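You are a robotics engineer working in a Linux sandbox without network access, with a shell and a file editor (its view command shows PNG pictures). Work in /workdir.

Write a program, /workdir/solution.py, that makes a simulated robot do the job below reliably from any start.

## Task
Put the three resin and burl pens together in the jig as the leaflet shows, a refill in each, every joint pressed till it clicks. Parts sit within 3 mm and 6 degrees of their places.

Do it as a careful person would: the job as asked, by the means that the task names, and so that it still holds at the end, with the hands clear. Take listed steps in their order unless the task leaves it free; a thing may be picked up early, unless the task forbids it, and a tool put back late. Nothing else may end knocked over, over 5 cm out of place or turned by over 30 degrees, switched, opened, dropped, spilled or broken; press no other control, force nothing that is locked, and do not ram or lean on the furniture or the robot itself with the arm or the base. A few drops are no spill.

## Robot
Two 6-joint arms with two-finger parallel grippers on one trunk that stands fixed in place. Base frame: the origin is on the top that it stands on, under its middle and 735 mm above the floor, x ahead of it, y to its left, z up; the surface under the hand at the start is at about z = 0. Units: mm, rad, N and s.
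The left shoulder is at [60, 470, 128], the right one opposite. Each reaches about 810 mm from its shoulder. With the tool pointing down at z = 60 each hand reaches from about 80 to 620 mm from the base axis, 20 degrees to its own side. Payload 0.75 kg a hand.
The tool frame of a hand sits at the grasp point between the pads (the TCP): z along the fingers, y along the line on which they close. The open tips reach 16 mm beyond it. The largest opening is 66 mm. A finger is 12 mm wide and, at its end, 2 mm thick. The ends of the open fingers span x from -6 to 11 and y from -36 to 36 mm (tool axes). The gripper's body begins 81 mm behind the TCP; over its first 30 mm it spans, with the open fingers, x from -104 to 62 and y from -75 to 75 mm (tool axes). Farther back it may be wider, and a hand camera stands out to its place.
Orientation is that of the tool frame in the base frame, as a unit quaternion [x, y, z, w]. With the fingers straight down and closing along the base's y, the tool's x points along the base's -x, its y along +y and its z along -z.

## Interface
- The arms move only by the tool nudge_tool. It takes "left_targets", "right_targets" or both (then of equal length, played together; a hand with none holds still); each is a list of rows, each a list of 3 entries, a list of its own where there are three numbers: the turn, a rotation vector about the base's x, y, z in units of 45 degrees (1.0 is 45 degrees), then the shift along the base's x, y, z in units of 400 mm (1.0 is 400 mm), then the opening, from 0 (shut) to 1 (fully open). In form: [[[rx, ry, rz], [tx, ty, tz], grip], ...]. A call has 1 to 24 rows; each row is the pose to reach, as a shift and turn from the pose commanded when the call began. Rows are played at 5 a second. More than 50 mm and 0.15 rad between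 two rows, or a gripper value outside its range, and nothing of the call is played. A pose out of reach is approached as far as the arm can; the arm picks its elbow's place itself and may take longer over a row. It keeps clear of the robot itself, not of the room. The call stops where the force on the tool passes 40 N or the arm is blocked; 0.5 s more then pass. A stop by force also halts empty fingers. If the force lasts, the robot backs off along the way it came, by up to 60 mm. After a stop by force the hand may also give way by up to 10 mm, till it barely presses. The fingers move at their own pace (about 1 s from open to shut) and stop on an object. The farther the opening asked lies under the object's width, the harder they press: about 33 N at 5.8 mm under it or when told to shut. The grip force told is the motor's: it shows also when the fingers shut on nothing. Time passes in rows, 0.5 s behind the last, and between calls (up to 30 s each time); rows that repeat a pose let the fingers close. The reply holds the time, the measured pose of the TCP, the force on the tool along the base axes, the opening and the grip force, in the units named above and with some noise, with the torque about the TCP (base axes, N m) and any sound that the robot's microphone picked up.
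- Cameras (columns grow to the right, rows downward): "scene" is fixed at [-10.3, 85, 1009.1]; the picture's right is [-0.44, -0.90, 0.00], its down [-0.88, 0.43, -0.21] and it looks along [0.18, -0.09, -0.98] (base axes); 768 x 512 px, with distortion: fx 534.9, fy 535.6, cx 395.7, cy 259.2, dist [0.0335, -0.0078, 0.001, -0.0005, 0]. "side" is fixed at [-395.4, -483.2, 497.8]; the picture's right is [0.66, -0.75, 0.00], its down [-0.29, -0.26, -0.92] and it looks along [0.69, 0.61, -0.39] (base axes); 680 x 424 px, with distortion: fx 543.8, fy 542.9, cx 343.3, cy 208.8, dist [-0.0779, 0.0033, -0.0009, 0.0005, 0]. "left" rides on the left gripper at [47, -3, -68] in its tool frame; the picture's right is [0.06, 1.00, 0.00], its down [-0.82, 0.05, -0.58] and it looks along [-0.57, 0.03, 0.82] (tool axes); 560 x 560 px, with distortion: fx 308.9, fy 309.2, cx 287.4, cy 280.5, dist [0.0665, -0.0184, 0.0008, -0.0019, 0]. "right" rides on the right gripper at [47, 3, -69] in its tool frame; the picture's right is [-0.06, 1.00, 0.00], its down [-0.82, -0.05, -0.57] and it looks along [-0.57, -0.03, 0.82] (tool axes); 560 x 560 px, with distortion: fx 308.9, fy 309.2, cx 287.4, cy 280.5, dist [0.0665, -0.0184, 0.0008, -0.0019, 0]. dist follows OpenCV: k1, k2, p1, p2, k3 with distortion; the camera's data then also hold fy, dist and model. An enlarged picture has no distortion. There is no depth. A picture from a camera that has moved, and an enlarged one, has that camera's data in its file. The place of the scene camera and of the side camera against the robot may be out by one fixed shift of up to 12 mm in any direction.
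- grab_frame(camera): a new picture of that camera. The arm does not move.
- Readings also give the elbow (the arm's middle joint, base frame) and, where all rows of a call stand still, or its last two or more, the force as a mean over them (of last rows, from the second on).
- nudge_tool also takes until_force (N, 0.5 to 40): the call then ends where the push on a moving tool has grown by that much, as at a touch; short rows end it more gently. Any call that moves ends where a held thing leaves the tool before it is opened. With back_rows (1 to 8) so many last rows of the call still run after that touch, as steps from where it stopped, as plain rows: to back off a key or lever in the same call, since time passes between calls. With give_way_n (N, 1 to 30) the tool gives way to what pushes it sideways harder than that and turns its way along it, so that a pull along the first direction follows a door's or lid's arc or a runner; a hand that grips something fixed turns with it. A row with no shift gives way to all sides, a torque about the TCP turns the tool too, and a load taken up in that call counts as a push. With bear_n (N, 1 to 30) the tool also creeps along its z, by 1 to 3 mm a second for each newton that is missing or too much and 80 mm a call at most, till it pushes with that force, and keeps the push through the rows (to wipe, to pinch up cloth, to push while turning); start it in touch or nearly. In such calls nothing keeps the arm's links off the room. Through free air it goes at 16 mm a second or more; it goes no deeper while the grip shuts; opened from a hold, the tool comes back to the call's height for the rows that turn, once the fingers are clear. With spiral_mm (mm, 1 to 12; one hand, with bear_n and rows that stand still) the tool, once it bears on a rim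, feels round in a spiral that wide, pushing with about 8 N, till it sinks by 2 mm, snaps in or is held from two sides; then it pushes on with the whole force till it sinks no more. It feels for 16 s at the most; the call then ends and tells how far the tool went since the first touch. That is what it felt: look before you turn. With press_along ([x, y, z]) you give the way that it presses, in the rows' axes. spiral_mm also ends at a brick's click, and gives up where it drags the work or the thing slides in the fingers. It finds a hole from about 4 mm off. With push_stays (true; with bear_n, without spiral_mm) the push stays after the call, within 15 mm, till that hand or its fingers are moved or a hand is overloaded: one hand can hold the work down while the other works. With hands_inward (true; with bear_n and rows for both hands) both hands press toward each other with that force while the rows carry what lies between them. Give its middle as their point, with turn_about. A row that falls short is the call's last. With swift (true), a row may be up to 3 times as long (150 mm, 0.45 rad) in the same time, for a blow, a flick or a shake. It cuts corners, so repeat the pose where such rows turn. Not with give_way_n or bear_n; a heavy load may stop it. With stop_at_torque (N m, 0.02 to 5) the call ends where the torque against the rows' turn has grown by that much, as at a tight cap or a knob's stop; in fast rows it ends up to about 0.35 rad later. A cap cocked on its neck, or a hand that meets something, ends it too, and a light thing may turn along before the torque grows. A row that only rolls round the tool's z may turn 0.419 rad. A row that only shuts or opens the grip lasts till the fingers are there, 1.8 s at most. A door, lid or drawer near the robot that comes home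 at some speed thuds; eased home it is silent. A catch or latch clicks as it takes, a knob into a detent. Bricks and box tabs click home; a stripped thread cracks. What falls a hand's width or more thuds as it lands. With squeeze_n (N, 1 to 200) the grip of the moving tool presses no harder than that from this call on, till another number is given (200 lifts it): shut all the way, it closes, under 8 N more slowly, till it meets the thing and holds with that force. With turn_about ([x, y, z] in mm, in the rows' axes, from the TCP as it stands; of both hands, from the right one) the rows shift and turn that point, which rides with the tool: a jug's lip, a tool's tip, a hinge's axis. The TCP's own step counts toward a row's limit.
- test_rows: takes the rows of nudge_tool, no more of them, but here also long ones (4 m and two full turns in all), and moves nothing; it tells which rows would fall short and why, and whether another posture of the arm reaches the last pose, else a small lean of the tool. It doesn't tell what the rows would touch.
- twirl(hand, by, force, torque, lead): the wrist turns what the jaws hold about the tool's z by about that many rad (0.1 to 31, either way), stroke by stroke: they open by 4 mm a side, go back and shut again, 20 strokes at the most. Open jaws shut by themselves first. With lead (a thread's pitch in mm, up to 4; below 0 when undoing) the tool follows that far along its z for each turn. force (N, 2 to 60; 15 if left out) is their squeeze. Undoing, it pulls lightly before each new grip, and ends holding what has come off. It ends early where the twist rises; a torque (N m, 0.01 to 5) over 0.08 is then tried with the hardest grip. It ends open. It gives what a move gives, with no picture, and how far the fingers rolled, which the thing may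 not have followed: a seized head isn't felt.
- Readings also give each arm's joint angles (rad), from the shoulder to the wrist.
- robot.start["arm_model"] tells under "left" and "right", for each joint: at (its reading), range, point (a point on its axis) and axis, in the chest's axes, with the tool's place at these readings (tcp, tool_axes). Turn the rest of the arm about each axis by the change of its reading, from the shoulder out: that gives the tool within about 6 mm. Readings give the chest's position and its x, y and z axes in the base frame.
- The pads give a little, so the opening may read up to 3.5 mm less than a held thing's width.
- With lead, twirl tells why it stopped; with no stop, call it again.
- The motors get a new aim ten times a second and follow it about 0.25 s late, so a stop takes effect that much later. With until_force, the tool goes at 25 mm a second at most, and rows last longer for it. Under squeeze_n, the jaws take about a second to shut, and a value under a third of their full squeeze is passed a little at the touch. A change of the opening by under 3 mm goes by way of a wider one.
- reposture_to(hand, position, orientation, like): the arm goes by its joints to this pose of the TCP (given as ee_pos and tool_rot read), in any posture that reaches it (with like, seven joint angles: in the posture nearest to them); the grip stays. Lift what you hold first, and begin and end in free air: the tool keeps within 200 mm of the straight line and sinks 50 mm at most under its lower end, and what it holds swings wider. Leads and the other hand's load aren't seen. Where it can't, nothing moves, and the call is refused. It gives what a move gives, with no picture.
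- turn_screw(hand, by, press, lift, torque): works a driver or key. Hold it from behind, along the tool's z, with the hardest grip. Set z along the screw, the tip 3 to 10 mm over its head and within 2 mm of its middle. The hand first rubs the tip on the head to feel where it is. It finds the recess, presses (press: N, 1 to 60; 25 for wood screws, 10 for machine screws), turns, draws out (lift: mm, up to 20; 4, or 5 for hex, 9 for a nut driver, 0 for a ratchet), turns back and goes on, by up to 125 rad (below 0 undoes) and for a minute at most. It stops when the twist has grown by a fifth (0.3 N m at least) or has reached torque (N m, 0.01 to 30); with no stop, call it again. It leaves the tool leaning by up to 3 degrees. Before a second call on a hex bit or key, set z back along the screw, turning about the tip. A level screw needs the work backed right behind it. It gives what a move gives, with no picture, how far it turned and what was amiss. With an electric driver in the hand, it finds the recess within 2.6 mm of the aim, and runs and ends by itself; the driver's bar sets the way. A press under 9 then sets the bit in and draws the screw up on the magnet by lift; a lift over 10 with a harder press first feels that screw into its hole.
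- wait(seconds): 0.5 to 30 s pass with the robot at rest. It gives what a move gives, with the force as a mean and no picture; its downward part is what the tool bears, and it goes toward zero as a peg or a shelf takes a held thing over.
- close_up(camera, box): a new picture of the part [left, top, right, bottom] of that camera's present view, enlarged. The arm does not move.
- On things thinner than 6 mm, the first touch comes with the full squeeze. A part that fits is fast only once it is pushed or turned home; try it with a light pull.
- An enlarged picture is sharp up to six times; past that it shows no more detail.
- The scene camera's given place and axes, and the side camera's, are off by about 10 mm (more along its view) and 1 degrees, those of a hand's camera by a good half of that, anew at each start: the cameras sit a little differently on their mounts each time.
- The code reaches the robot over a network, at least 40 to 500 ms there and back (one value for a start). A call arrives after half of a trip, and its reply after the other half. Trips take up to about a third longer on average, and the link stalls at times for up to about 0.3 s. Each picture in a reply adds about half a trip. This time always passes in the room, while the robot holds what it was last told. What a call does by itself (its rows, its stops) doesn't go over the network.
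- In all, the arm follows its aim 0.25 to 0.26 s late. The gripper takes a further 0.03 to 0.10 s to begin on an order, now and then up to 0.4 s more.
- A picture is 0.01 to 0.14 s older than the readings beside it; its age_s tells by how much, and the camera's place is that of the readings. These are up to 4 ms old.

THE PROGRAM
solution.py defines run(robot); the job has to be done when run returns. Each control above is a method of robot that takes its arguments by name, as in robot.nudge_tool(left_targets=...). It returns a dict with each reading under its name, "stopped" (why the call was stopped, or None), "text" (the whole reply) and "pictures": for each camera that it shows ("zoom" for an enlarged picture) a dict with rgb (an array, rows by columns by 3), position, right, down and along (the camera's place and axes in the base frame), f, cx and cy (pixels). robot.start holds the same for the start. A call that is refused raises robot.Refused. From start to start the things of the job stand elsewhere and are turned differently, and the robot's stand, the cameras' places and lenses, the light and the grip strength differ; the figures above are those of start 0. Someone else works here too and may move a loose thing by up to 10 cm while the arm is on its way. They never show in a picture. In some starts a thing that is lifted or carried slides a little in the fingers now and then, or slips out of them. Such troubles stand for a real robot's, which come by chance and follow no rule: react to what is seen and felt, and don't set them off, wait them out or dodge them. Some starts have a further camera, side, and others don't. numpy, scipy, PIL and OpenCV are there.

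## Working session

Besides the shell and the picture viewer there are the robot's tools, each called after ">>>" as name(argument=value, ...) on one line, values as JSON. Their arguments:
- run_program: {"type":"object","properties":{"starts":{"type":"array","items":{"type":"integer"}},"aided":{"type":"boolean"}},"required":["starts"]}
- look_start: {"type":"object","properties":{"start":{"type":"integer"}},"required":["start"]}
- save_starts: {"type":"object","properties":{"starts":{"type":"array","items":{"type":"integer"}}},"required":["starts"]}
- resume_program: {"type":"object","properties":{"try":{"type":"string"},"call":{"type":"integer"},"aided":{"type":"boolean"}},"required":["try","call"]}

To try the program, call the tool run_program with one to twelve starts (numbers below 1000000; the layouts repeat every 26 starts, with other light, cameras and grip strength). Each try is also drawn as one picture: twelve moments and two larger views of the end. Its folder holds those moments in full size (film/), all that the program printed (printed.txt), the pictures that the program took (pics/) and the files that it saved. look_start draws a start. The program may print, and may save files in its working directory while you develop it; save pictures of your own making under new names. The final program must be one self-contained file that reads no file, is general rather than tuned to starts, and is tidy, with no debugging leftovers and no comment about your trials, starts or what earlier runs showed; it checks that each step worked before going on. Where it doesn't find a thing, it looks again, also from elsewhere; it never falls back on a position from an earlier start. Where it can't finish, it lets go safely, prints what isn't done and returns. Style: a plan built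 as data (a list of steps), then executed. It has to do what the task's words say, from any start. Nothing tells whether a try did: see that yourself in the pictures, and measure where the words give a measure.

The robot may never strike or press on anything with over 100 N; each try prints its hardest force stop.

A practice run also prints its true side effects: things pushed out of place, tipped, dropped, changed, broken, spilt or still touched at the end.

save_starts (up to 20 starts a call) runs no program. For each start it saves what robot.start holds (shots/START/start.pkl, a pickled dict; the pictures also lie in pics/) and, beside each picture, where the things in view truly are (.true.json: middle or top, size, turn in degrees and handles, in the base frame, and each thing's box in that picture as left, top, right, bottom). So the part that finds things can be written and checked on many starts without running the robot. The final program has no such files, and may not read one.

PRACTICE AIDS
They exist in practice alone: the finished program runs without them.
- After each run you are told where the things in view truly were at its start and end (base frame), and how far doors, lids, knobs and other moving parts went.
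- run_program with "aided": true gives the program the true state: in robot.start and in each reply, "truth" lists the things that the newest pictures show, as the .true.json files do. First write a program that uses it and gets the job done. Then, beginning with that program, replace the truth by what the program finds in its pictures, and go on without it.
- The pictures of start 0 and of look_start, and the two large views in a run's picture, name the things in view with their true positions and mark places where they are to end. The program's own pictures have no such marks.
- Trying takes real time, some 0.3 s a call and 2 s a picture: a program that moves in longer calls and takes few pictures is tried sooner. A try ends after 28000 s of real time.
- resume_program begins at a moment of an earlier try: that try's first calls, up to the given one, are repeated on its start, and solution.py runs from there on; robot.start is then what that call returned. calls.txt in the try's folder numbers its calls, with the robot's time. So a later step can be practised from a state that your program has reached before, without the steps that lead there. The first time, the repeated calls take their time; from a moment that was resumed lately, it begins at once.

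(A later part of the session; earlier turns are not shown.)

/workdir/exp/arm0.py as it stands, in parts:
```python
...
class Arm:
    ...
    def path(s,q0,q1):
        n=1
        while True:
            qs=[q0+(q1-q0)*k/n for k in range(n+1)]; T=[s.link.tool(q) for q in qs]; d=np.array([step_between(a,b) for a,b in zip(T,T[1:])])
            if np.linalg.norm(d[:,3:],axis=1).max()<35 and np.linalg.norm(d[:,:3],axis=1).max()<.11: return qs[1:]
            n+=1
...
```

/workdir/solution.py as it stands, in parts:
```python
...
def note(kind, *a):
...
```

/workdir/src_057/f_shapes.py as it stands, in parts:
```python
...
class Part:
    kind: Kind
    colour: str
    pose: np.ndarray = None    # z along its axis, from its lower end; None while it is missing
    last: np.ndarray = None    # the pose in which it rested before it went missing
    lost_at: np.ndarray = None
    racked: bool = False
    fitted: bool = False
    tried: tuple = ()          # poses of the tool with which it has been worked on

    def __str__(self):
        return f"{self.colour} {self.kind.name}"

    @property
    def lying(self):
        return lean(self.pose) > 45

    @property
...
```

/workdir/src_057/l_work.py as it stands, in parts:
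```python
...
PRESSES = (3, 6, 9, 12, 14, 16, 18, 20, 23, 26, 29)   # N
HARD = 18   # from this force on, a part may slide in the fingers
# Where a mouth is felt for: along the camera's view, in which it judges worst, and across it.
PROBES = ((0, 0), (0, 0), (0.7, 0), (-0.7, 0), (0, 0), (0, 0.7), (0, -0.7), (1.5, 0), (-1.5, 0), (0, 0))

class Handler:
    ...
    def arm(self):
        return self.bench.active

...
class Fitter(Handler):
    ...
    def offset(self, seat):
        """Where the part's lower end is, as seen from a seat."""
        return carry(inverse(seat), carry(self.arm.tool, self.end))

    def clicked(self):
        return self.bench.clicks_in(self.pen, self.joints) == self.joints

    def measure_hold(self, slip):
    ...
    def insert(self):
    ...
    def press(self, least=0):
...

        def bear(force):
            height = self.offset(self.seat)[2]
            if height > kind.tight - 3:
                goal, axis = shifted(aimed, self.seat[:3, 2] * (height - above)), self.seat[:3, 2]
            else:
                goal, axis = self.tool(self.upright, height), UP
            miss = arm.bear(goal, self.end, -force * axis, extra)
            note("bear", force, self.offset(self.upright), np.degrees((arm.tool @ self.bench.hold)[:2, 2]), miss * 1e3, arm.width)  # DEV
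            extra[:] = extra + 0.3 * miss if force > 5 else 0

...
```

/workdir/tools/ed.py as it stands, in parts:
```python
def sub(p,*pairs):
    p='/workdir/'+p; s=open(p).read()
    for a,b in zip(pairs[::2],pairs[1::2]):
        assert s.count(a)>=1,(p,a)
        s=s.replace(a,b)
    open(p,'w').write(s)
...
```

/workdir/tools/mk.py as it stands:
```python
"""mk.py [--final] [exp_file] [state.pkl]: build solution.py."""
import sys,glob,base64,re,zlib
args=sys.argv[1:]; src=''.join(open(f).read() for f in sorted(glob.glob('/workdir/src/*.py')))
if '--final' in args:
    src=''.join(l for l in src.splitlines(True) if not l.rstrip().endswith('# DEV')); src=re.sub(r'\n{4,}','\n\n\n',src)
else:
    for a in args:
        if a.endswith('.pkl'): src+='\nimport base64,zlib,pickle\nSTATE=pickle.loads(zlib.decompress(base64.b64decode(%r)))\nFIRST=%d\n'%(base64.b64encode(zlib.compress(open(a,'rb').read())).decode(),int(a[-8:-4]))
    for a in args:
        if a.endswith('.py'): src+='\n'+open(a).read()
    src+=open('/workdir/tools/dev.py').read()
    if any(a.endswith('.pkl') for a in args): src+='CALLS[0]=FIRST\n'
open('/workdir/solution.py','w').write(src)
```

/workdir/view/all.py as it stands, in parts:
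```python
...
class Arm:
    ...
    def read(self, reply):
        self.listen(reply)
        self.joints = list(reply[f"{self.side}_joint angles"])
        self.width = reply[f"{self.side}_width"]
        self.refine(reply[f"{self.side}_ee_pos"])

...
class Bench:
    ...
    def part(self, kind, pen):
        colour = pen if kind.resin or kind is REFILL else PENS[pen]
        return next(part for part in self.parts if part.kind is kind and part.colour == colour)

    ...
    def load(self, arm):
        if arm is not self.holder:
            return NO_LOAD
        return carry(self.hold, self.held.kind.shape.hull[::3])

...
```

View /workdir/view/m.png

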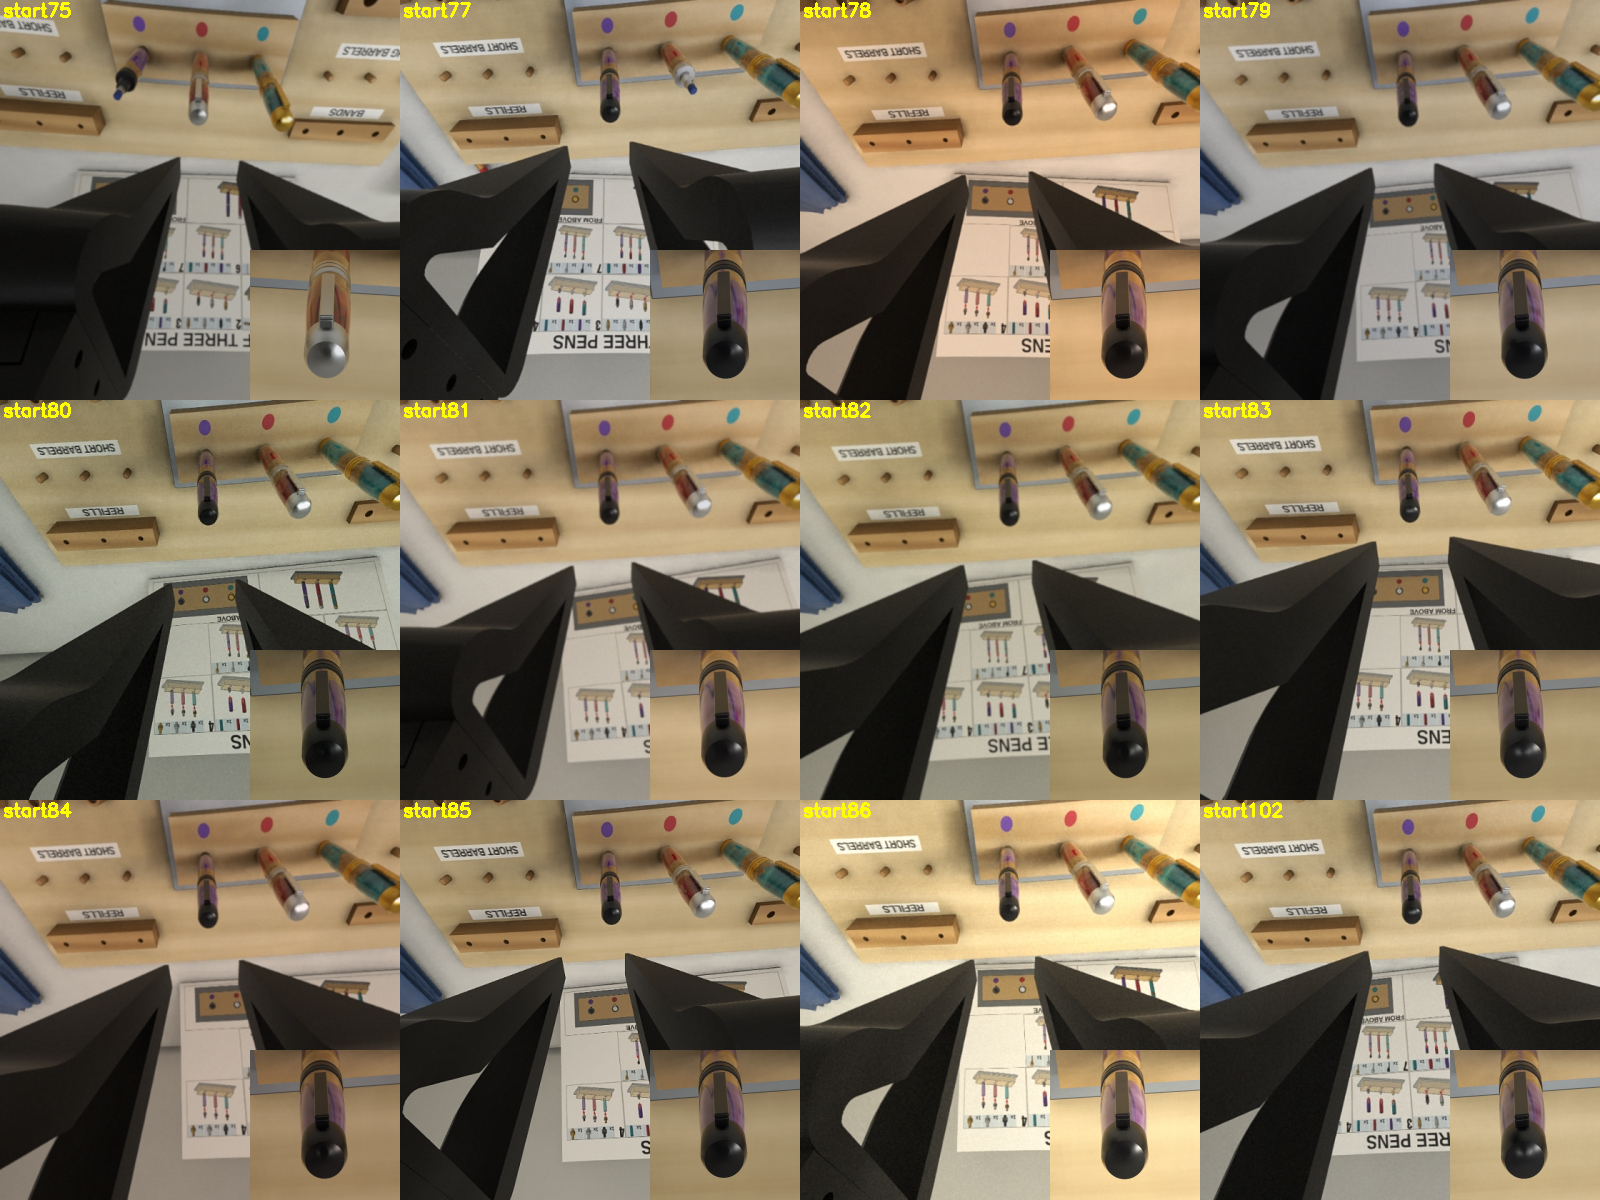

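>>> run_program(starts=[75,77,101,103])

```text
start 75: the program ran to its end; ended at 1869 s after 1158 calls; force stops 0; side effects: none; picture: runs/058_start75/film.png
truly, at the start (base frame, mm): gold nib middle [217.0, 185.0, 41.0], turned -90.0 degrees; ink refill middle [363.0, -136.0, 71.0], turned -90.0 degrees; silver nib middle [217.0, 237.0, 41.0], turned -90.0 degrees; ink refill middle [364.0, -187.0, 71.0], turned -90.0 degrees; black nib middle [217.0, 289.0, 41.0], turned -90.0 degrees; ink refill middle [364.0, -239.0, 71.0], turned -90.0 degrees; long teal barrel middle [338.0, 320.0, 47.0], turned -155.0 degrees; gold band middle [363.0, 289.0, 38.0], turned -90.0 degrees; short teal barrel middle [284.0, -285.0, 39.0], turned -94.0 degrees; gold clip cap middle [215.0, -187.0, 46.0], turned -90.0 degrees; long red barrel middle [159.0, 328.0, 29.0], turned -35.0 degrees; silver band middle [363.0, 185.0, 38.0], turned -90.0 degrees; short red barrel middle [161.0, -234.0, 21.0], turned 108.0 degrees; silver clip cap middle [215.0, -239.0, 46.0], turned -90.0 degrees; long purple barrel middle [191.0, -84.0, 47.0], turned -118.0 degrees; black band middle [363.0, 237.0, 38.0], turned -90.0 degrees
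truly, at the end (base frame, mm): gold nib middle [271.0, 87.0, 49.0], turned -82.0 degrees; ink refill middle [271.0, 87.0, 111.0], turned -24.0 degrees; silver nib middle [271.0, 25.0, 49.0], turned -92.0 degrees; ink refill middle [271.0, 25.0, 111.0], turned -67.0 degrees; black nib middle [271.0, -37.0, 49.0], turned -116.0 degrees; ink refill middle [271.0, -37.0, 111.0], turned -63.0 degrees; long teal barrel middle [271.0, 87.0, 91.0], turned -177.0 degrees; gold band middle [271.0, 87.0, 129.0], turned -121.0 degrees; short teal barrel middle [271.0, 87.0, 152.0], turned -91.0 degrees; gold clip cap middle [269.0, 87.0, 164.0], turned -90.0 degrees; long red barrel middle [271.0, 25.0, 91.0], turned -38.0 degrees; silver band middle [271.0, 25.0, 129.0], turned -116.0 degrees; short red barrel middle [271.0, 25.0, 152.0], turned 118.0 degrees; silver clip cap middle [269.0, 26.0, 164.0], turned -90.0 degrees; long purple barrel middle [271.0, -37.0, 91.0], turned -130.0 degrees; black band middle [271.0, -37.0, 129.0], turned -138.0 degrees
All three pens are done.

start 77: the program ran to its end; ended at 4168 s after 2319 calls; force stops 0; side effects: none; picture: runs/058_start77/film.png
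truly, at the start (base frame, mm): gold nib middle [217.0, 185.0, 41.0], turned -90.0 degrees; ink refill middle [363.0, -136.0, 71.0], turned -90.0 degrees; silver nib middle [217.0, 237.0, 41.0], turned -90.0 degrees; ink refill middle [364.0, -188.0, 71.0], turned -90.0 degrees; black nib middle [217.0, 289.0, 41.0], turned -90.0 degrees; ink refill middle [364.0, -239.0, 71.0], turned -90.0 degrees; long teal barrel middle [170.0, 162.0, 29.0], turned 85.0 degrees; gold band middle [363.0, 289.0, 38.0], turned -90.0 degrees; short teal barrel middle [158.0, -246.0, 21.0], turned -13.0 degrees; gold clip cap middle [215.0, -187.0, 46.0], turned -90.0 degrees; long red barrel middle [147.0, 85.0, 7.0], turned 90.0 degrees; silver band middle [363.0, 185.0, 38.0], turned -90.0 degrees; short red barrel middle [453.0, -276.0, 7.0], turned 95.0 degrees; silver clip cap middle [215.0, -239.0, 46.0], turned -90.0 degrees; long purple barrel middle [318.0, 155.0, 47.0], turned 26.0 degrees; black band middle [363.0, 237.0, 38.0], turned -90.0 degrees
truly, at the end (base frame, mm): gold nib middle [271.0, 88.0, 49.0], turned -91.0 degrees; ink refill middle [271.0, 88.0, 111.0], turned -104.0 degrees; silver nib middle [271.0, 26.0, 49.0], turned -84.0 degrees; ink refill middle [271.0, 25.0, 111.0], turned -71.0 degrees; black nib middle [271.0, -37.0, 49.0], turned -122.0 degrees; ink refill middle [271.0, -37.0, 111.0], turned -60.0 degrees; long teal barrel middle [271.0, 88.0, 91.0], turned 96.0 degrees; gold band middle [271.0, 88.0, 129.0], turned -127.0 degrees; short teal barrel middle [271.0, 88.0, 152.0], turned 54.0 degrees; gold clip cap middle [269.0, 88.0, 165.0], turned -88.0 degrees; long red barrel middle [271.0, 26.0, 91.0], turned 25.0 degrees; silver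 band middle [271.0, 26.0, 129.0], turned -78.0 degrees; short red barrel middle [271.0, 26.0, 152.0], turned 142.0 degrees; silver clip cap middle [215.0, -239.0, 46.0], turned -90.0 degrees; long purple barrel middle [271.0, -37.0, 91.0], turned -7.0 degrees; black band middle [271.0, -37.0, 129.0], turned -136.0 degrees
TROUBLE red short barrel it has not clicked
TROUBLE red short barrel it has not clicked
TROUBLE red short barrel it has not clicked
TROUBLE red short barrel it has not clicked
TROUBLE red short barrel it has not clicked
TROUBLE red short barrel it has not clicked
TROUBLE purple short barrel its pen is not as it was
Not done: the red pen, from its short barrel on (it has not clicked).

start 101: the program ran to its end; ended at 1532 s after 972 calls; force stops 0; side effects: none; picture: runs/058_start101/film.png
truly, at the start (base frame, mm): gold nib middle [217.0, 185.0, 41.0], turned -90.0 degrees; ink refill middle [363.0, -136.0, 71.0], turned -90.0 degrees; silver nib middle [217.0, 237.0, 41.0], turned -90.0 degrees; ink refill middle [364.0, -187.0, 71.0], turned -90.0 degrees; black nib middle [217.0, 289.0, 41.0], turned -90.0 degrees; ink refill middle [364.0, -239.0, 71.0], turned -90.0 degrees; long teal barrel middle [338.0, 320.0, 47.0], turned -155.0 degrees; gold band middle [363.0, 289.0, 38.0], turned -90.0 degrees; short teal barrel middle [284.0, -285.0, 39.0], turned -94.0 degrees; gold clip cap middle [215.0, -187.0, 46.0], turned -90.0 degrees; long red barrel middle [159.0, 328.0, 29.0], turned -35.0 degrees; silver band middle [363.0, 185.0, 38.0], turned -90.0 degrees; short red barrel middle [161.0, -234.0, 21.0], turned 108.0 degrees; silver clip cap middle [215.0, -239.0, 46.0], turned -90.0 degrees; long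 purple barrel middle [191.0, -84.0, 47.0], turned -118.0 degrees; black band middle [363.0, 237.0, 38.0], turned -90.0 degrees
truly, at the end (base frame, mm): gold nib middle [271.0, 87.0, 49.0], turned -80.0 degrees; ink refill middle [270.0, 87.0, 111.0], turned -22.0 degrees; silver nib middle [271.0, 25.0, 49.0], turned -104.0 degrees; ink refill middle [271.0, 25.0, 111.0], turned -64.0 degrees; black nib middle [271.0, -37.0, 49.0], turned -122.0 degrees; ink refill middle [270.0, -37.0, 111.0], turned -78.0 degrees; long teal barrel middle [271.0, 87.0, 91.0], turned -169.0 degrees; gold band middle [271.0, 87.0, 129.0], turned -124.0 degrees; short teal barrel middle [271.0, 87.0, 152.0], turned -92.0 degrees; gold clip cap middle [269.0, 87.0, 164.0], turned -91.0 degrees; long red barrel middle [271.0, 25.0, 91.0], turned -49.0 degrees; silver band middle [271.0, 25.0, 129.0], turned -118.0 degrees; short red barrel middle [271.0, 25.0, 152.0], turned 118.0 degrees; silver clip cap middle [269.0, 25.0, 165.0], turned -88.0 degrees; long purple barrel middle [271.0, -37.0, 91.0], turned -137.0 degrees; black band middle [271.0, -37.0, 129.0], turned -139.0 degrees
All three pens are done.

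start 103: the program ran to its end; ended at 1707 s after 995 calls; force stops 0; side effects: none; picture: runs/058_start103/film.png
truly, at the start (base frame, mm): gold nib middle [217.0, 185.0, 41.0], turned -90.0 degrees; ink refill middle [363.0, -136.0, 71.0], turned -90.0 degrees; silver nib middle [217.0, 237.0, 41.0], turned -90.0 degrees; ink refill middle [364.0, -188.0, 71.0], turned -90.0 degrees; black nib middle [217.0, 289.0, 41.0], turned -90.0 degrees; ink refill middle [364.0, -239.0, 71.0], turned -90.0 degrees; long teal barrel middle [170.0, 162.0, 29.0], turned 85.0 degrees; gold band middle [363.0, 289.0, 38.0], turned -90.0 degrees; short teal barrel middle [158.0, -246.0, 21.0], turned -13.0 degrees; gold clip cap middle [215.0, -187.0, 46.0], turned -90.0 degrees; long red barrel middle [147.0, 85.0, 7.0], turned 90.0 degrees; silver band middle [363.0, 185.0, 38.0], turned -90.0 degrees; short red barrel middle [453.0, -276.0, 7.0], turned 95.0 degrees; silver clip cap middle [215.0, -239.0, 46.0], turned -90.0 degrees; long purple barrel middle [318.0, 155.0, 47.0], turned 26.0 degrees; black band middle [363.0, 237.0, 38.0], turned -90.0 degrees
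truly, at the end (base frame, mm): gold nib middle [271.0, 87.0, 49.0], turned -84.0 degrees; ink refill middle [271.0, 87.0, 111.0], turned -30.0 degrees; silver nib middle [271.0, 25.0, 49.0], turned -92.0 degrees; ink refill middle [271.0, 25.0, 111.0], turned -68.0 degrees; black nib middle [271.0, -37.0, 49.0], turned -116.0 degrees; ink refill middle [271.0, -38.0, 111.0], turned -61.0 degrees; long teal barrel middle [271.0, 87.0, 91.0], turned 105.0 degrees; gold band middle [271.0, 87.0, 129.0], turned -123.0 degrees; short teal barrel middle [271.0, 87.0, 152.0], turned 32.0 degrees; gold clip cap middle [269.0, 87.0, 165.0], turned -88.0 degrees; long red barrel middle [271.0, 25.0, 91.0], turned -54.0 degrees; silver band middle [271.0, 25.0, 129.0], turned -107.0 degrees; short red barrel middle [271.0, 25.0, 152.0], turned 109.0 degrees; silver clip cap middle [269.0, 24.0, 164.0], turned -88.0 degrees; long purple barrel middle [271.0, -37.0, 91.0], turned -5.0 degrees; black band middle [271.0, -37.0, 129.0], turned -137.0 degrees
TROUBLE purple short barrel its pen is not as it was
All three pens are done.
```

```bash
cd /workdir; f=runs/058_start77/out.txt; grep -n "TROUBLE\|heard" $f | cut -c1-120 | head -70; a=$(grep -n "red short barrel fit" $f | head -1 | cut -d: -f1); sed -n "$a,+95p" $f | cut -c1-190
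```

```text
196:   ! call 196 ['heard: snap'] None
242:   ! call 242 ['heard: snap'] None
359:   ! call 337 ['heard: snap'] None
413:   ! call 388 ['heard: snap'] None
469:   ! call 436 ['heard: snap'] None
534:   ! call 490 ['heard: snap'] None
689:   ! call 637 ['heard: snap'] None
771:   ! call 743 ['heard: snap'] None
778:   ! call 749 ['heard: pop'] None
785:   ! call 755 ['heard: snap'] None
790:   ! call 759 ['heard: pop'] None
792:   ! call 760 ['heard: snap'] None
796:   ! call 763 ['heard: pop'] None
798:   ! call 764 ['heard: snap'] None
801:   ! call 766 ['heard: pop'] None
809:   ! call 773 ['heard: snap'] None
815:   ! call 778 ['heard: pop'] None
817:   ! call 779 ['heard: snap'] None
822:   ! call 783 ['heard: pop'] None
825:   ! call 785 ['heard: snap'] None
830:   ! call 789 ['heard: pop'] None
839:   ! call 797 ['heard: pop'] None
863:   ! call 829 ['heard: snap'] None
1011:TROUBLE red short barrel it has not clicked
1200:TROUBLE red short barrel it has not clicked
1256:   ! call 1277 ['heard: pop'] None
1261:   ! call 1281 ['heard: snap'] None
1372:   ! call 1407 ['heard: pop'] None
1378:   ! call 1413 ['heard: snap'] None
1394:   ! call 1428 ['heard: pop'] None
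1397:TROUBLE red short barrel it has not clicked
1415:   ! call 1456 ['heard: snap'] None
1428:   ! call 1468 ['heard: pop'] None
1431:   ! call 1470 ['heard: snap'] None
1609:TROUBLE red short barrel it has not clicked
1645:   ! call 1717 ['heard: pop'] None
1648:   ! call 1719 ['heard: snap'] None
1668:   ! call 1739 ['heard: pop'] None
1693:   ! call 1770 ['heard: snap'] None
1709:   ! call 1785 ['heard: pop'] None
1711:   ! call 1786 ['heard: snap'] None
1807:   ! call 1898 ['heard: pop'] None
1810:   ! call 1900 ['heard: snap'] None
1826:TROUBLE red short barrel it has not clicked
1850:   ! call 1946 ['heard: pop'] None
1853:   ! call 1948 ['heard: snap'] None
1945:   ! call 2054 ['heard: pop'] None
1953:   ! call 2062 ['heard: snap'] None
1968:   ! call 2076 ['heard: pop'] None
1981:   ! call 2095 ['heard: snap'] None
2020:TROUBLE red short barrel it has not clicked
2043:TROUBLE purple short barrel its pen is not as it was
2077:   ! call 2188 ['heard: snap'] None
2128:   ! call 2227 ['heard: snap'] None
2212:   ! call 2292 ['heard: snap'] None
2216:   ! call 2295 ['heard: pop'] None
2218:   ! call 2296 ['heard: snap'] None
== checkpoint 648 red short barrel fit cpu 59
   take red short barrel right None roll 179.93336271533263 cost 1.7
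   look 677 right 12/15 [0. 0. 0.] [0. 0. 0.]
   fit 678 red short barrel 89/132 [ 141.4 -302.2    8. ] axis [57.1  4.4] moved [-0.2 -0.2 -0.7]
   fit 680 red short barrel 72/131 [ 141.4 -302.1    7.6] axis [57.1  4.5] moved [-0.   0.1 -0.3]
   settle 682 [-0.3 -1.2 -1.4]
   settle 683 [ 1.4 -0.2 -1. ]
   settle 684 [ 1.  -0.  -1.1]
   settle 685 [ 1.   0.  -1.3]
   settle 686 [-0.1  0.3 -1.4]
   settle 687 [ 0.1 -0.8 -0.4]
   width 13.7 hold error [ 0.4 -0.8  0.1]
   tight route -0.13308637733915818
   look 692 right 284/312 [ 0.1  0.1 -0.2] [-0.2  0.2 -0.1]
   fit 693 held red short barrel 100/101 [-100.2 -204.6  103.2] axis [-0.1 55.4] change [ 0.2 -0.5  0. ] [0.7 0.1 1. ]
   take red short barrel right (27, 52, 0) roll 179.99999999999838 cost 3.04
   look 702 right 254/283 [ 0.  -0.1  0.1] [-0.  -0.3 -0.1]
   fit 703 red short barrel 106/132 [-160.4 -202.6    7.6] axis [-0.1 57.3] moved [-0.4 -1.6 -0.4]
   fit 705 red short barrel 123/130 [-160.5 -203.     7.8] axis [-0.1 57.3] moved [-0.1 -0.3 -0. ]
   settle 707 [ 0.6 -0.4 -0.2]
   width 13.7 hold error [ 0.3 -0.5 -0.4]
== checkpoint 709 red short barrel held cpu 73
   put roll 90 cost 0.13
   look 711 right 109/159 [-0.  0. -0.] [ 0.1 -0.   0.2]
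   fit 712 held red short barrel 63/82 [-68.  -28.3 229.2] axis [ 0.3 39.4] change [ 0.1  3.1 -0. ] [-0.1 -0.1 -0.3]
   fit 712 jig 48/51 [ 0.   0.1 -0. ] axis [0. 0.] -0.0
   fit 713 silver band 144/180 [-18.8  -0.2 111.3] axis [-0.2 -0.3] moved [ 0.1 -0.  -0.1]
   put roll 90 cost 0.14
   fit 715 held red short barrel 61/81 [-16.4   0.5 171.6] axis [-0.2 -0.5] change [0. 0. 0.] [-0.   0.1 -0.2]
   fit 715 silver band 45/66 [-19.2  -0.4 111.4] axis [-0.  -0.4] moved [-0.3 -0.3  0.1]
   aim 3.9 12.2 
   settle 716 [-0.2 -0.1 -4.1]
   settle 717 [-1.9  0.4 -2.9]
   settle 718 [ 0.6  0.8 -1.5]
   fit 719 held red short barrel 55/81 [-20.1  -1.8 165.1] axis [-0.2  0.7] change [-0.   0.1  0. ] [-0.1  0.  -0. ]
   fit 719 silver band 78/102 [-19.   -0.  111.3] axis [ 0.1 -0.2] moved [ 0.3  0.5 -0. ]
   aim 1.6 5.8 
   settle 719 [ 1.   1.4 -1.8]
   settle 720 [ 1.5  1.1 -1. ]
   settle 721 [-1.2 -0.3 -2.5]
   settle 722 [ 0.4  0.6 -0.9]
   fit 723 held red short barrel 60/81 [-19.3  -1.2 163.8] axis [-1.2  0.8] change [-0. -0.  0.] [0. 0. 0.]
   fit 723 silver band 84/108 [-18.9   0.  111.3] axis [ 0.  -0.2] moved [ 0.1  0.1 -0.1]
   aim 0.9 4.6 
   dip [-0.7  0.  -5.3]
   dip [-0.8 -0.6 -9.1]
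   fit 726 held red short barrel 61/81 [-18.6  -0.9 150.4] axis [-0.3  2.4] change [-0.1  0.2  0. ] [-0.1  0.1  0. ]
   fit 726 silver band 121/151 [-19.5  -0.1 111. ] axis [-0.  -0.4] moved [-0.7 -0.2 -0.2]
   aim 1.1 5.3 askew
   settle 727 [-0.5 -0.4 -3.3]
   settle 728 [-0.8 -0.4 -1.9]
   settle 729 [-0.2  0.3 -1.1]
   fit 730 held red short barrel 58/81 [-19.5  -1.  149.7] axis [-0.2  0.4] change [-0.1 -0.2 -0. ] [ 0.1 -0.1 -0. ]
   fit 730 silver band 114/144 [-19.1   0.5 111.1] axis [ 0.1 -0.2] moved [0.5 0.7 0. ]
   aim 1.2 4.6 
   settle 730 [ 0.4  1.2 -0.6]
   settle 731 [ 1.   0.  -1.4]
   settle 732 [ 1.2 -0.  -1.7]
   settle 733 [-1.   0.6 -0.1]
   settle 734 [ 0.7 -1.1 -1.1]
   settle 735 [ 0.8 -0.6 -0.7]
   settle 736 [-0.1  0.2  0.9]
   fit 737 held red short barrel 58/81 [-19.   -0.2 148.1] axis [-1.4  0.6] change [-0. -0.  0.] [ 0. -0. -0.]
   fit 737 silver band 104/127 [-18.8   0.4 111. ] axis [ 0.1 -0.2] moved [ 0.3 -0.1 -0. ]
   aim 0.4 3.0 
   dip [-1.4 -0.4 -1.4]
   bear 3 [-0.9 -0.8  9.4] [-1.1  1. ] [-0.8 -2.5 -0.9  4.9 -1.9 -7.6] 13.7
   bear 6 [-3.9  0.7  7.8] [0.1 0.2] [-8.1 -0.7 -6.1 -2.6  5.2  1.8] 13.7
   bear 9 [-4.6 -0.8  4.1] [0.2 0.6] [-6.9 -1.5 -8.   5.9 -0.9 -3.3] 13.7
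   bear 12 [-2.6 -0.5  2.4] [0.5 0.4] [-1.9 -2.3 -1.8  4.7 -6.4 -6.8] 13.7
   ! call 743 ['heard: snap'] None
   bear 14 [-2.  -0.7 -1.4] [0.3 0.3] [-0.9 -5.1 -6.8 -8.6 -1.8 10.3] 13.7
   bear 16 [-1.5 -1.4 -1.5] [0.3 0.2] [ 1.1  1.8 -4.6 -0.9 -5.6  0.6] 13.7
   bear 14 [-0.6 -1.2 -1.3] [0.3 0.1] [ 1.8  1.  -2.9 -0.4 -4.4 -1.7] 13.7
   bear 3 [ 0.3 -1.4 -1.4] [0.1 0.3] [ 2.   0.6 -1.8  5.9 -2.3 -4.8] 13.7
   bear 0 [ 0.5 -1.5 -1.3] [-0.   0.3] [ 1.9  0.9 -1.2  9.2 -2.3 -6.2] 13.7
   fit 748 held red short barrel 57/72 [-18.2  -2.9 131.1] axis [0.1 1.4] change [ 0.1  1.1 -0. ] [-1.1 -0.   0.7]
   ! call 749 ['heard: pop'] None
   settle 749 [-1.4  1.1 -0.1]
   settle 750 [ 1.1 -0.3 -2. ]
   settle 751 [ 0.6  0.1 -1.5]
   settle 752 [ 0.7  0.7 -0.7]
   straight [-0.3 -0.5  2.5] [0.5 0.7]
   bear 3 [-0.3 -0.9  0.6] [0.2 0.5] [ -2.2  -1.5  -2.6  12.    5.3 -15.7] 13.7
   ! call 755 ['heard: snap'] None
   bear 6 [-2.3 -0.9 -0.6] [0.2 0.3] [-2.4  0.5 -5.2  2.1 -1.3 -2.1] 13.7
   bear 8 [-2.2 -0.3 -0.7] [ 0.3 -0.1] [ -2.3   1.6  -6.8 -10.2   1.1   5.3] 13.7
   bear 6 [-2.4 -1.  -0.8] [0.4 0.2] [-0.9  1.8 -4.3  1.2 -5.1 -4.3] 13.7
   bear 3 [-1.7 -0.5 -0.6] [0.1 0.1] [-1.2  1.  -2.6  1.8 -3.2 -1. ] 13.7
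   ! call 759 ['heard: pop'] None
   bear 0 [-1.7 -0.1 -0.4] [0.3 0.1] [-0.7 -0.4 -1.3 -1.2 -4.9  0. ] 13.7
   ! call 760 ['heard: snap'] None
   bear 9 [-1.5 -0.4 -0.6] [0.4 0.1] [-0.5 -0.1 -3.3 -4.2 -2.4 -0.6] 13.7
   bear 11 [-1.8 -0.5 -0.6] [0.3 0. ] [-0.6  0.9 -4.7 -6.3 -2.8  3.3] 13.7
   bear 9 [-1.2 -1.7 -0.7] [-0.   0.3] [-0.   3.2 -4.6  7.9 -3.  -4.1] 13.7
   ! call 763 ['heard: pop'] None
```

```bash
cd /workdir && f=runs/058_start77/out.txt; sed -n "820,905p" $f | cut -c1-160; python3 - <<'E'
import pickle
L=pickle.load(open('/workdir/runs/058_start77/log.pkl','rb'))
for e in L:
    if e['kind']=='move' and e['call'] in (789,797,829): print(e['call'], [l for l in e['text'].split('\n') if 'heard' in l or 'time' in l])
E
grep -n "heard in picture" runs/05*/out.txt | head; sed -n 790,800p runs/058_start77/calls.txt; grep -h "heard" runs/0[45]*/out.txt | sed -E 's/call [0-9]+//' | sort | uniq -c
```

```text
   bear 9 [-1.5 -0.7 -0.7] [0.2 0.1] [-0.4  1.2 -4.4 -3.2 -2.5  2.6] 13.7
   bear 3 [-1.  -0.9 -0.7] [0.2 0.2] [-0.3  1.2 -3.3  1.9 -1.5 -4.5] 13.7
   ! call 783 ['heard: pop'] None
   bear 0 [-0.9 -0.9 -0.5] [0.2 0.2] [-0.3  1.5 -2.9  3.8 -1.4 -6.5] 13.7
   bear 12 [-2.1 -0.9 -0.6] [0.2 0.2] [-0.4  1.4 -3.7  0.8 -6.1  0.5] 13.7
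   ! call 785 ['heard: snap'] None
   bear 14 [-1.5 -1.2 -0.6] [0.2 0.1] [ 0.8  1.9 -5.5 -4.2 -4.4  5.4] 13.7
   bear 16 [-1.6 -1.8 -0.8] [0.2 0.2] [ 0.8  3.  -6.4  0.2 -4.5  0.2] 13.7
   bear 14 [-1.4 -1.9 -0.8] [0.4 0.2] [ 1.2  3.3 -5.9  2.3 -4.6 -5.1] 13.7
   bear 3 [ 0.5 -1.8 -0.8] [0.1 0.4] [  1.3   2.2  -2.2  13.2   0.4 -15.1] 13.7
   ! call 789 ['heard: pop'] None
   bear 0 [-0.7 -1.5 -0.5] [0.  0.4] [  0.6   1.9  -0.6  15.   -4.8 -11.9] 13.7
   bear 16 [-1.5 -1.6 -1.1] [0.3 0.2] [ 0.9  1.6 -5.8 -0.6 -4.3 -1.1] 13.7
   fit 791 held red short barrel 62/76 [-20.3  -1.7 130.9] axis [0.2 0.3] change [-0.1  0.1  0. ] [ 0.1 -0.   0. ]
   bear 18 [-1.7 -1.6 -1. ] [0.3 0.2] [ 0.2  3.5 -6.4 -0.2 -3.4 -1.8] 13.7
   bear 20 [-1.3 -1.1 -1.1] [0.2 0.1] [ 0.2  1.9 -5.7 -3.5 -1.8  2.9] 13.7
   bear 23 [-0.7 -1.7 -1.1] [0.5 0.1] [ 1.1  3.2 -6.3 -0.1 -0.1 -8.8] 13.7
   bear 26 [-0.7 -1.7 -1.1] [0.3 0.1] [ 0.9  3.2 -6.5 -0.3 -0.1 -3.6] 13.7
   bear 29 [-0.5 -1.4 -1.1] [-0.   0.1] [ 1.1  2.1 -5.1 -0.2 -1.5  3.4] 13.7
   ! call 797 ['heard: pop'] None
   bear 0 [-0.6 -1.3 -0.8] [0.1 0.1] [ 0.8  2.5 -4.2  1.9 -1.5 -1.9] 13.7
   fit 798 held red short barrel 61/73 [-19.5  -1.8 131.1] axis [0.2 0.1] change [ 0.  -0.1 -0. ] [-0.2  0.   0. ]
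   settle 799 [ 0.7  0.8 -1.5]
   settle 800 [1.1 2.2 0.1]
   settle 801 [ 0.   0.1 -2.2]
   settle 802 [ 0.9  0.4 -0. ]
   straight [-1.6 -0.9  0.9] [-0.4  0.1]
   fit 806 red short barrel 84/106 [-19.7   1.2 131.9] axis [0.  0.4] moved [-0.8  1.4 -0.1]
   take red short barrel left (27, 0, 0) roll -60 cost 0.11
   look 813 left 285/286 [-0.   0.1  0. ] [ 0.  -0.   0.8]
   fit 814 red short barrel 99/129 [-18.7   0.2 132.6] axis [ 0.  -0.9] moved [ 1.  -1.9  0.8]
   fit 816 red short barrel 123/128 [-19.1   0.5 133. ] axis [-0.  -1.3] moved [-0.5  0.1  0.4]
   settle 818 [-0.8  0.2 -0. ]
   width 14.4 hold error [-0.6 -0.7 -0. ]
   fit 820 held red short barrel 78/82 [-18.2   1.4 133. ] axis [ 0.2 -1.2] change [-0.2 -0.  -0. ] [ 0.4 -0.1  0.1]
   settle 821 [-0.2  0.3  1.6]
   settle 822 [0.3 0.8 1.7]
   settle 823 [-0.9  0.7  1.6]
   settle 824 [0.1 0.2 1.9]
   settle 825 [-0.8  0.7  2.1]
   settle 826 [ 0.  -1.2  1.4]
   settle 827 [ 0.2 -0.3  1.2]
   straight [-0.4  1.4  1.6] [ 0.2 -1.3]
   ! call 829 ['heard: snap'] None
   bear 3 [-0.4 -1.2 -0.3] [ 0.  -0.4] [  2.9 -10.    7.   -2.2  -3.2   1.2] 14.4
   bear 6 [-0.6 -1.1 -0.4] [-0.1 -0. ] [ 3.1 -2.4  0.6 -2.2  2.3  0.2] 14.4
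   bear 9 [-1.1 -0.3 -0.7] [ 0.  -0.1] [ 2.5 -0.3 -3.8 -0.4  2.9  0.2] 14.4
   bear 12 [-1.3  0.  -0.8] [ 0.  -0.1] [ 2.5  0.2 -3.9 -0.4  1.4  0.2] 14.4
   bear 14 [-1.1 -0.3 -0.9] [-0. -0.] [ 2.6  0.1 -3.6 -0.4  2.8  0.2] 14.4
   bear 16 [-0.9 -0.5 -0.9] [-0.  0.] [ 2.3  0.3 -3.8 -0.5  4.   0.2] 14.4
   fit 835 held red short barrel 78/82 [-19.2   0.3 131. ] axis [-0.3 -0. ] change [ 0.2 -0.2  0. ] [ 0.1  0.1 -0. ]
   bear 18 [-2.   1.7 -1.1] [ 0.1 -0.5] [ 3.5  1.3 -5.9 -2.4 -4.1  1.7] 14.4
   bear 20 [-1.5  0.6 -1.3] [-0.  -0.3] [ 3.4 -0.1 -3.7 -2.5 -1.3  1.7] 14.4
   bear 23 [-1.  -0.9 -1.3] [-0.1  0.1] [ 3.   0.1 -3.2 -0.6  4.8  1.7] 14.4
   bear 26 [-1.4  0.1 -1.7] [ 0.2 -0.2] [ 1.6 -1.  -3.   1.6 -0.1  1.7] 14.4
   bear 29 [-0.6  0.6 -4.2] [ 0.4 -0.3] [-1.6 -5.1 -3.1  4.5 -0.3 -0.3] 14.0
   bear 0 [ 0.7 -0.4 -4.3] [ 0.  -0.1] [-0.6 -4.9  4.7 -0.5 -1.7 -0.3] 13.7
   fit 842 held red short barrel 71/73 [-17.8  -0.1 131.2] axis [-0.4  0.7] change [-0. -1. -0.] [ 0.5 -0.   3.5]
   settle 843 [-0.4  1.   2. ]
   settle 844 [-0.7  0.9  1.9]
   settle 845 [0.1 0.1 1.7]
   settle 846 [-0.8  0.3  1.5]
   settle 847 [-0.6  0.7  1.4]
   settle 848 [-0.3  0.5  1.4]
   settle 849 [-0.5  0.2  1.3]
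   settle 850 [ 0.2 -0.7  1.1]
   straight [ 0.1  0.3 -0.1] [-0.4  0.7]
   bear 3 [-0.7  1.5 -0.5] [-0.  -0.1] [  0.8   5.3 -13.5  -1.5   6.   -0. ] 13.7
   bear 6 [-0.1 -0.2 -0.8] [-0.2  0.2] [  1.1   5.1 -12.6  -1.4  12.9  -0. ] 13.7
   bear 9 [-1.2  0.8 -0.7] [ 0.1 -0.1] [ 1.2  3.5 -8.7  0.6  3.4 -0. ] 13.7
   bear 12 [-1.2  0.9 -0.8] [ 0.2 -0.4] [ 1.2 -1.8 -0.4  0.6 -5.5 -0. ] 13.7
   bear 14 [-0.8  0.2 -1. ] [ 0.1 -0.2] [ 1.  -2.  -0.5  0.6 -1.8 -0. ] 13.7
   bear 16 [-0.7  0.1 -1.1] [ 0.1 -0.2] [ 0.9 -2.1 -0.1  0.5 -1.7 -0. ] 13.7
   fit 858 held red short barrel 71/73 [-19.1   0.9 131.1] axis [-0.2  0.1] change [ 0.1 -0.5 -0. ] [0.2 0.1 0.2]
   bear 18 [-1.1  0.3 -1. ] [-0. -0.] [ 2.1  3.2 -8.9 -0.6  5.7  0.8] 13.7
   bear 20 [-1.1  0.3 -1.1] [ 0.1 -0.3] [ 2.  -1.4 -1.3 -0.6 -1.8  0.8] 13.7
   bear 23 [-0.9 -0.2 -1.2] [ 0.  -0.1] [ 2.1 -1.7 -0.8 -0.6  0.1  0.8] 13.7
   bear 26 [-0.7 -1.1 -1.5] [-0.1  0.1] [ 2.4 -1.2 -2.  -0.4  5.   0.8] 13.7
   bear 29 [-1.6  1.2 -3. ] [ 0.2 -0.6] [ 2.2 -3.8 -2.6 -0.5 -5.   0.8] 13.7
   bear 0 [-0.7  0.7 -2.5] [ 0.2 -0.4] [ 0.9 -2.9  3.2 -0.2 -7.  -1.2] 13.7
   fit 865 held red short barrel 66/69 [-19.    0.9 131.5] axis [-0.6  0.8] change [ 0.1 -1.4 -0. ] [0.6 0.  2. ]
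   settle 866 [ 0.2 -0.1  1.7]
   settle 867 [-0.1  1.3  1.6]
   settle 868 [ 0.8 -1.   1.6]
   settle 869 [-0.4 -0.5 -0.7]
   straight [ 0.1  0.1 -0.3] [-0.7  0.8]
789 ['time: 1540.3', 'heard: pop']
797 ['time: 1550.0', 'heard: pop']
829 ['time: 1617.0', 'heard: snap']
790 1541.6 s nudge_tool
791 1542.0 s close_up
792 1543.5 s nudge_tool
793 1544.9 s nudge_tool
794 1546.2 s nudge_tool
795 1547.4 s nudge_tool
796 1548.7 s nudge_tool
797 1550.0 s nudge_tool
798 1550.3 s close_up
799 1552.9 s nudge_tool
800 1555.0 s nudge_tool
     82    !  ['heard: pop'] None
    766    !  ['heard: snap'] None
      4    !  ['heard: snap, pop'] None
```

```bash
cd /workdir && python3 - <<'E'
import glob,re,collections
c=collections.Counter()
for f in glob.glob('/workdir/runs/05[348]*/out.txt'):
    L=open(f).read().split('\n')
    for i,l in enumerate(L):
        if "heard: snap" in l:
            n=next((x for x in L[i+1:i+3] if x.strip().startswith('bear')),None)
            c[int(n.split()[1]) if n else -1]+=1
print(sorted(c.items()))
E
f=runs/058_start103/out.txt; a=$(grep -n "TROUBLE" $f | head -1 | cut -d: -f1); sed -n "$((a-14)),$((a+10))p" $f | cut -c1-170
cat > /tmp/e3.py <<'E'
import sys; sys.path.insert(0,'tools')
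from ed import *
sub('src/l_work.py','''HARD = 18   # from this force on, a part may slide in the fingers
''','''HARD = 18   # from this force on, a part may slide in the fingers
FIRM = 26   # no joint stays open under this force
''','''    def clicked(self):
''','''    def clicked(self):
        self.part.snapped |= any(arm.clicks > 0 for arm in self.bench.arms)
''','''            bear(force)
            if self.clicked() and force >= least:
''','''            bear(force)
            if not self.clicked() and self.part.snapped and force >= FIRM and self.offset(self.upright)[2] < 0.5:
                self.bench.clicks[self.pen] = self.joints   # sounds that come close together can be miscounted
            if self.clicked() and force >= least:
''')
sub('src/f_shapes.py','''    fitted: bool = False
''','''    fitted: bool = False
    snapped: bool = False      # whether a click was heard while it was pressed
''')
E
python3 /tmp/e3.py; python3 tools/mk.py runs/058_start77/state_$(grep "checkpoint.*trouble" runs/058_start77/out.txt | head -1 | awk '{printf "%04d",$3}').pkl; grep "checkpoint.*trouble" runs/058_start77/out.txt | head -1
```

```text
[(-1, 4), (0, 3), (3, 60), (6, 44), (9, 115), (12, 97), (14, 38), (16, 9), (20, 2), (23, 1), (26, 1)]
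== checkpoint 725 purple short barrel held cpu 76
   put roll 80 cost 0.07
   look 729 right 121/162 [-0.1  0.1  0. ] [-0.1  1.   0.2]
   fit 730 held purple short barrel 65/65 [  35.5 -102.1  246.1] axis [ 8.9 49.6] change [ 0.3 -1.4  0. ] [ 0.5  0.3 -0. ]
   fit 730 jig 85/87 [-0.2  0.1 -0.1] axis [-0.  0.] -0.1
   fit 731 black band 142/183 [-19.6 -62.  111.5] axis [ 0.  -0.3] moved [0.1 0.2 0.1]
   put roll 80 cost 0.07
   fit 734 held purple short barrel 63/64 [-18.5 -61.9 171.1] axis [-0.1 -0.4] change [ 0.1 -0.1 -0. ] [ 0.2  0.  -0.1]
   fit 734 black band 15/48 [-20.4 -62.1 111.4] axis [-0.4 -0.4] moved [-1.  -0.1 -0.2]
   aim 2.1 11.5 
   settle 735 [ 0.3  2.  -1.1]
   settle 736 [-0.3  0.6 -1.3]
   fit 737 held purple short barrel 61/65 [-19.3 -62.9 165.1] axis [0.1 0.5] change [ 0.  0. -0.] [0. 0. 0.]
   fit 737 black band 21/57 [-20.2 -62.3 111.4] axis [-0.2 -0.5] moved [-0.8 -0.4 -0.1]
TROUBLE purple short barrel its pen is not as it was
== checkpoint 737 trouble cpu 77
== checkpoint 739 purple short barrel fit cpu 77
   put roll 40 cost 0.13
   look 742 right 298/337 [-0.  -0.1 -0.1] [-0.4 -0.2 -0.3]
   fit 743 held purple short barrel 64/64 [  -1.6 -128.8  245.2] axis [38.9 32.7] change [-0.2  0.8  0. ] [-0.6 -0.1 -0.2]
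   fit 743 jig 183/189 [-0. -0. -0.] axis [-0.  0.] 0.0
   fit 744 black band 137/182 [-19.4 -62.5 111.5] axis [ 0.  -0.4] moved [-0.1 -0.4 -0. ]
   put roll 40 cost 0.13
   fit 747 held purple short barrel 62/64 [-19.5 -61.  173.4] axis [-0.3 -1. ] change [ 0.1 -0.4 -0. ] [ 0.4  0.1 -0.1]
   fit 747 black band 10/28 [-19.6 -62.4 111.6] axis [-0.1 -0.4] moved [-0.3  0.2  0. ]
== checkpoint 989 trouble cpu 82
```

```bash
cd /workdir && python3 tools/mk.py --final && python3 -c "import solution; print('ok')" && grep -c "note(\|DEV" solution.py; awk 'length>120' solution.py | wc -l; cp solution.py solution_final_b.py
```

```text
ok
0
0
```

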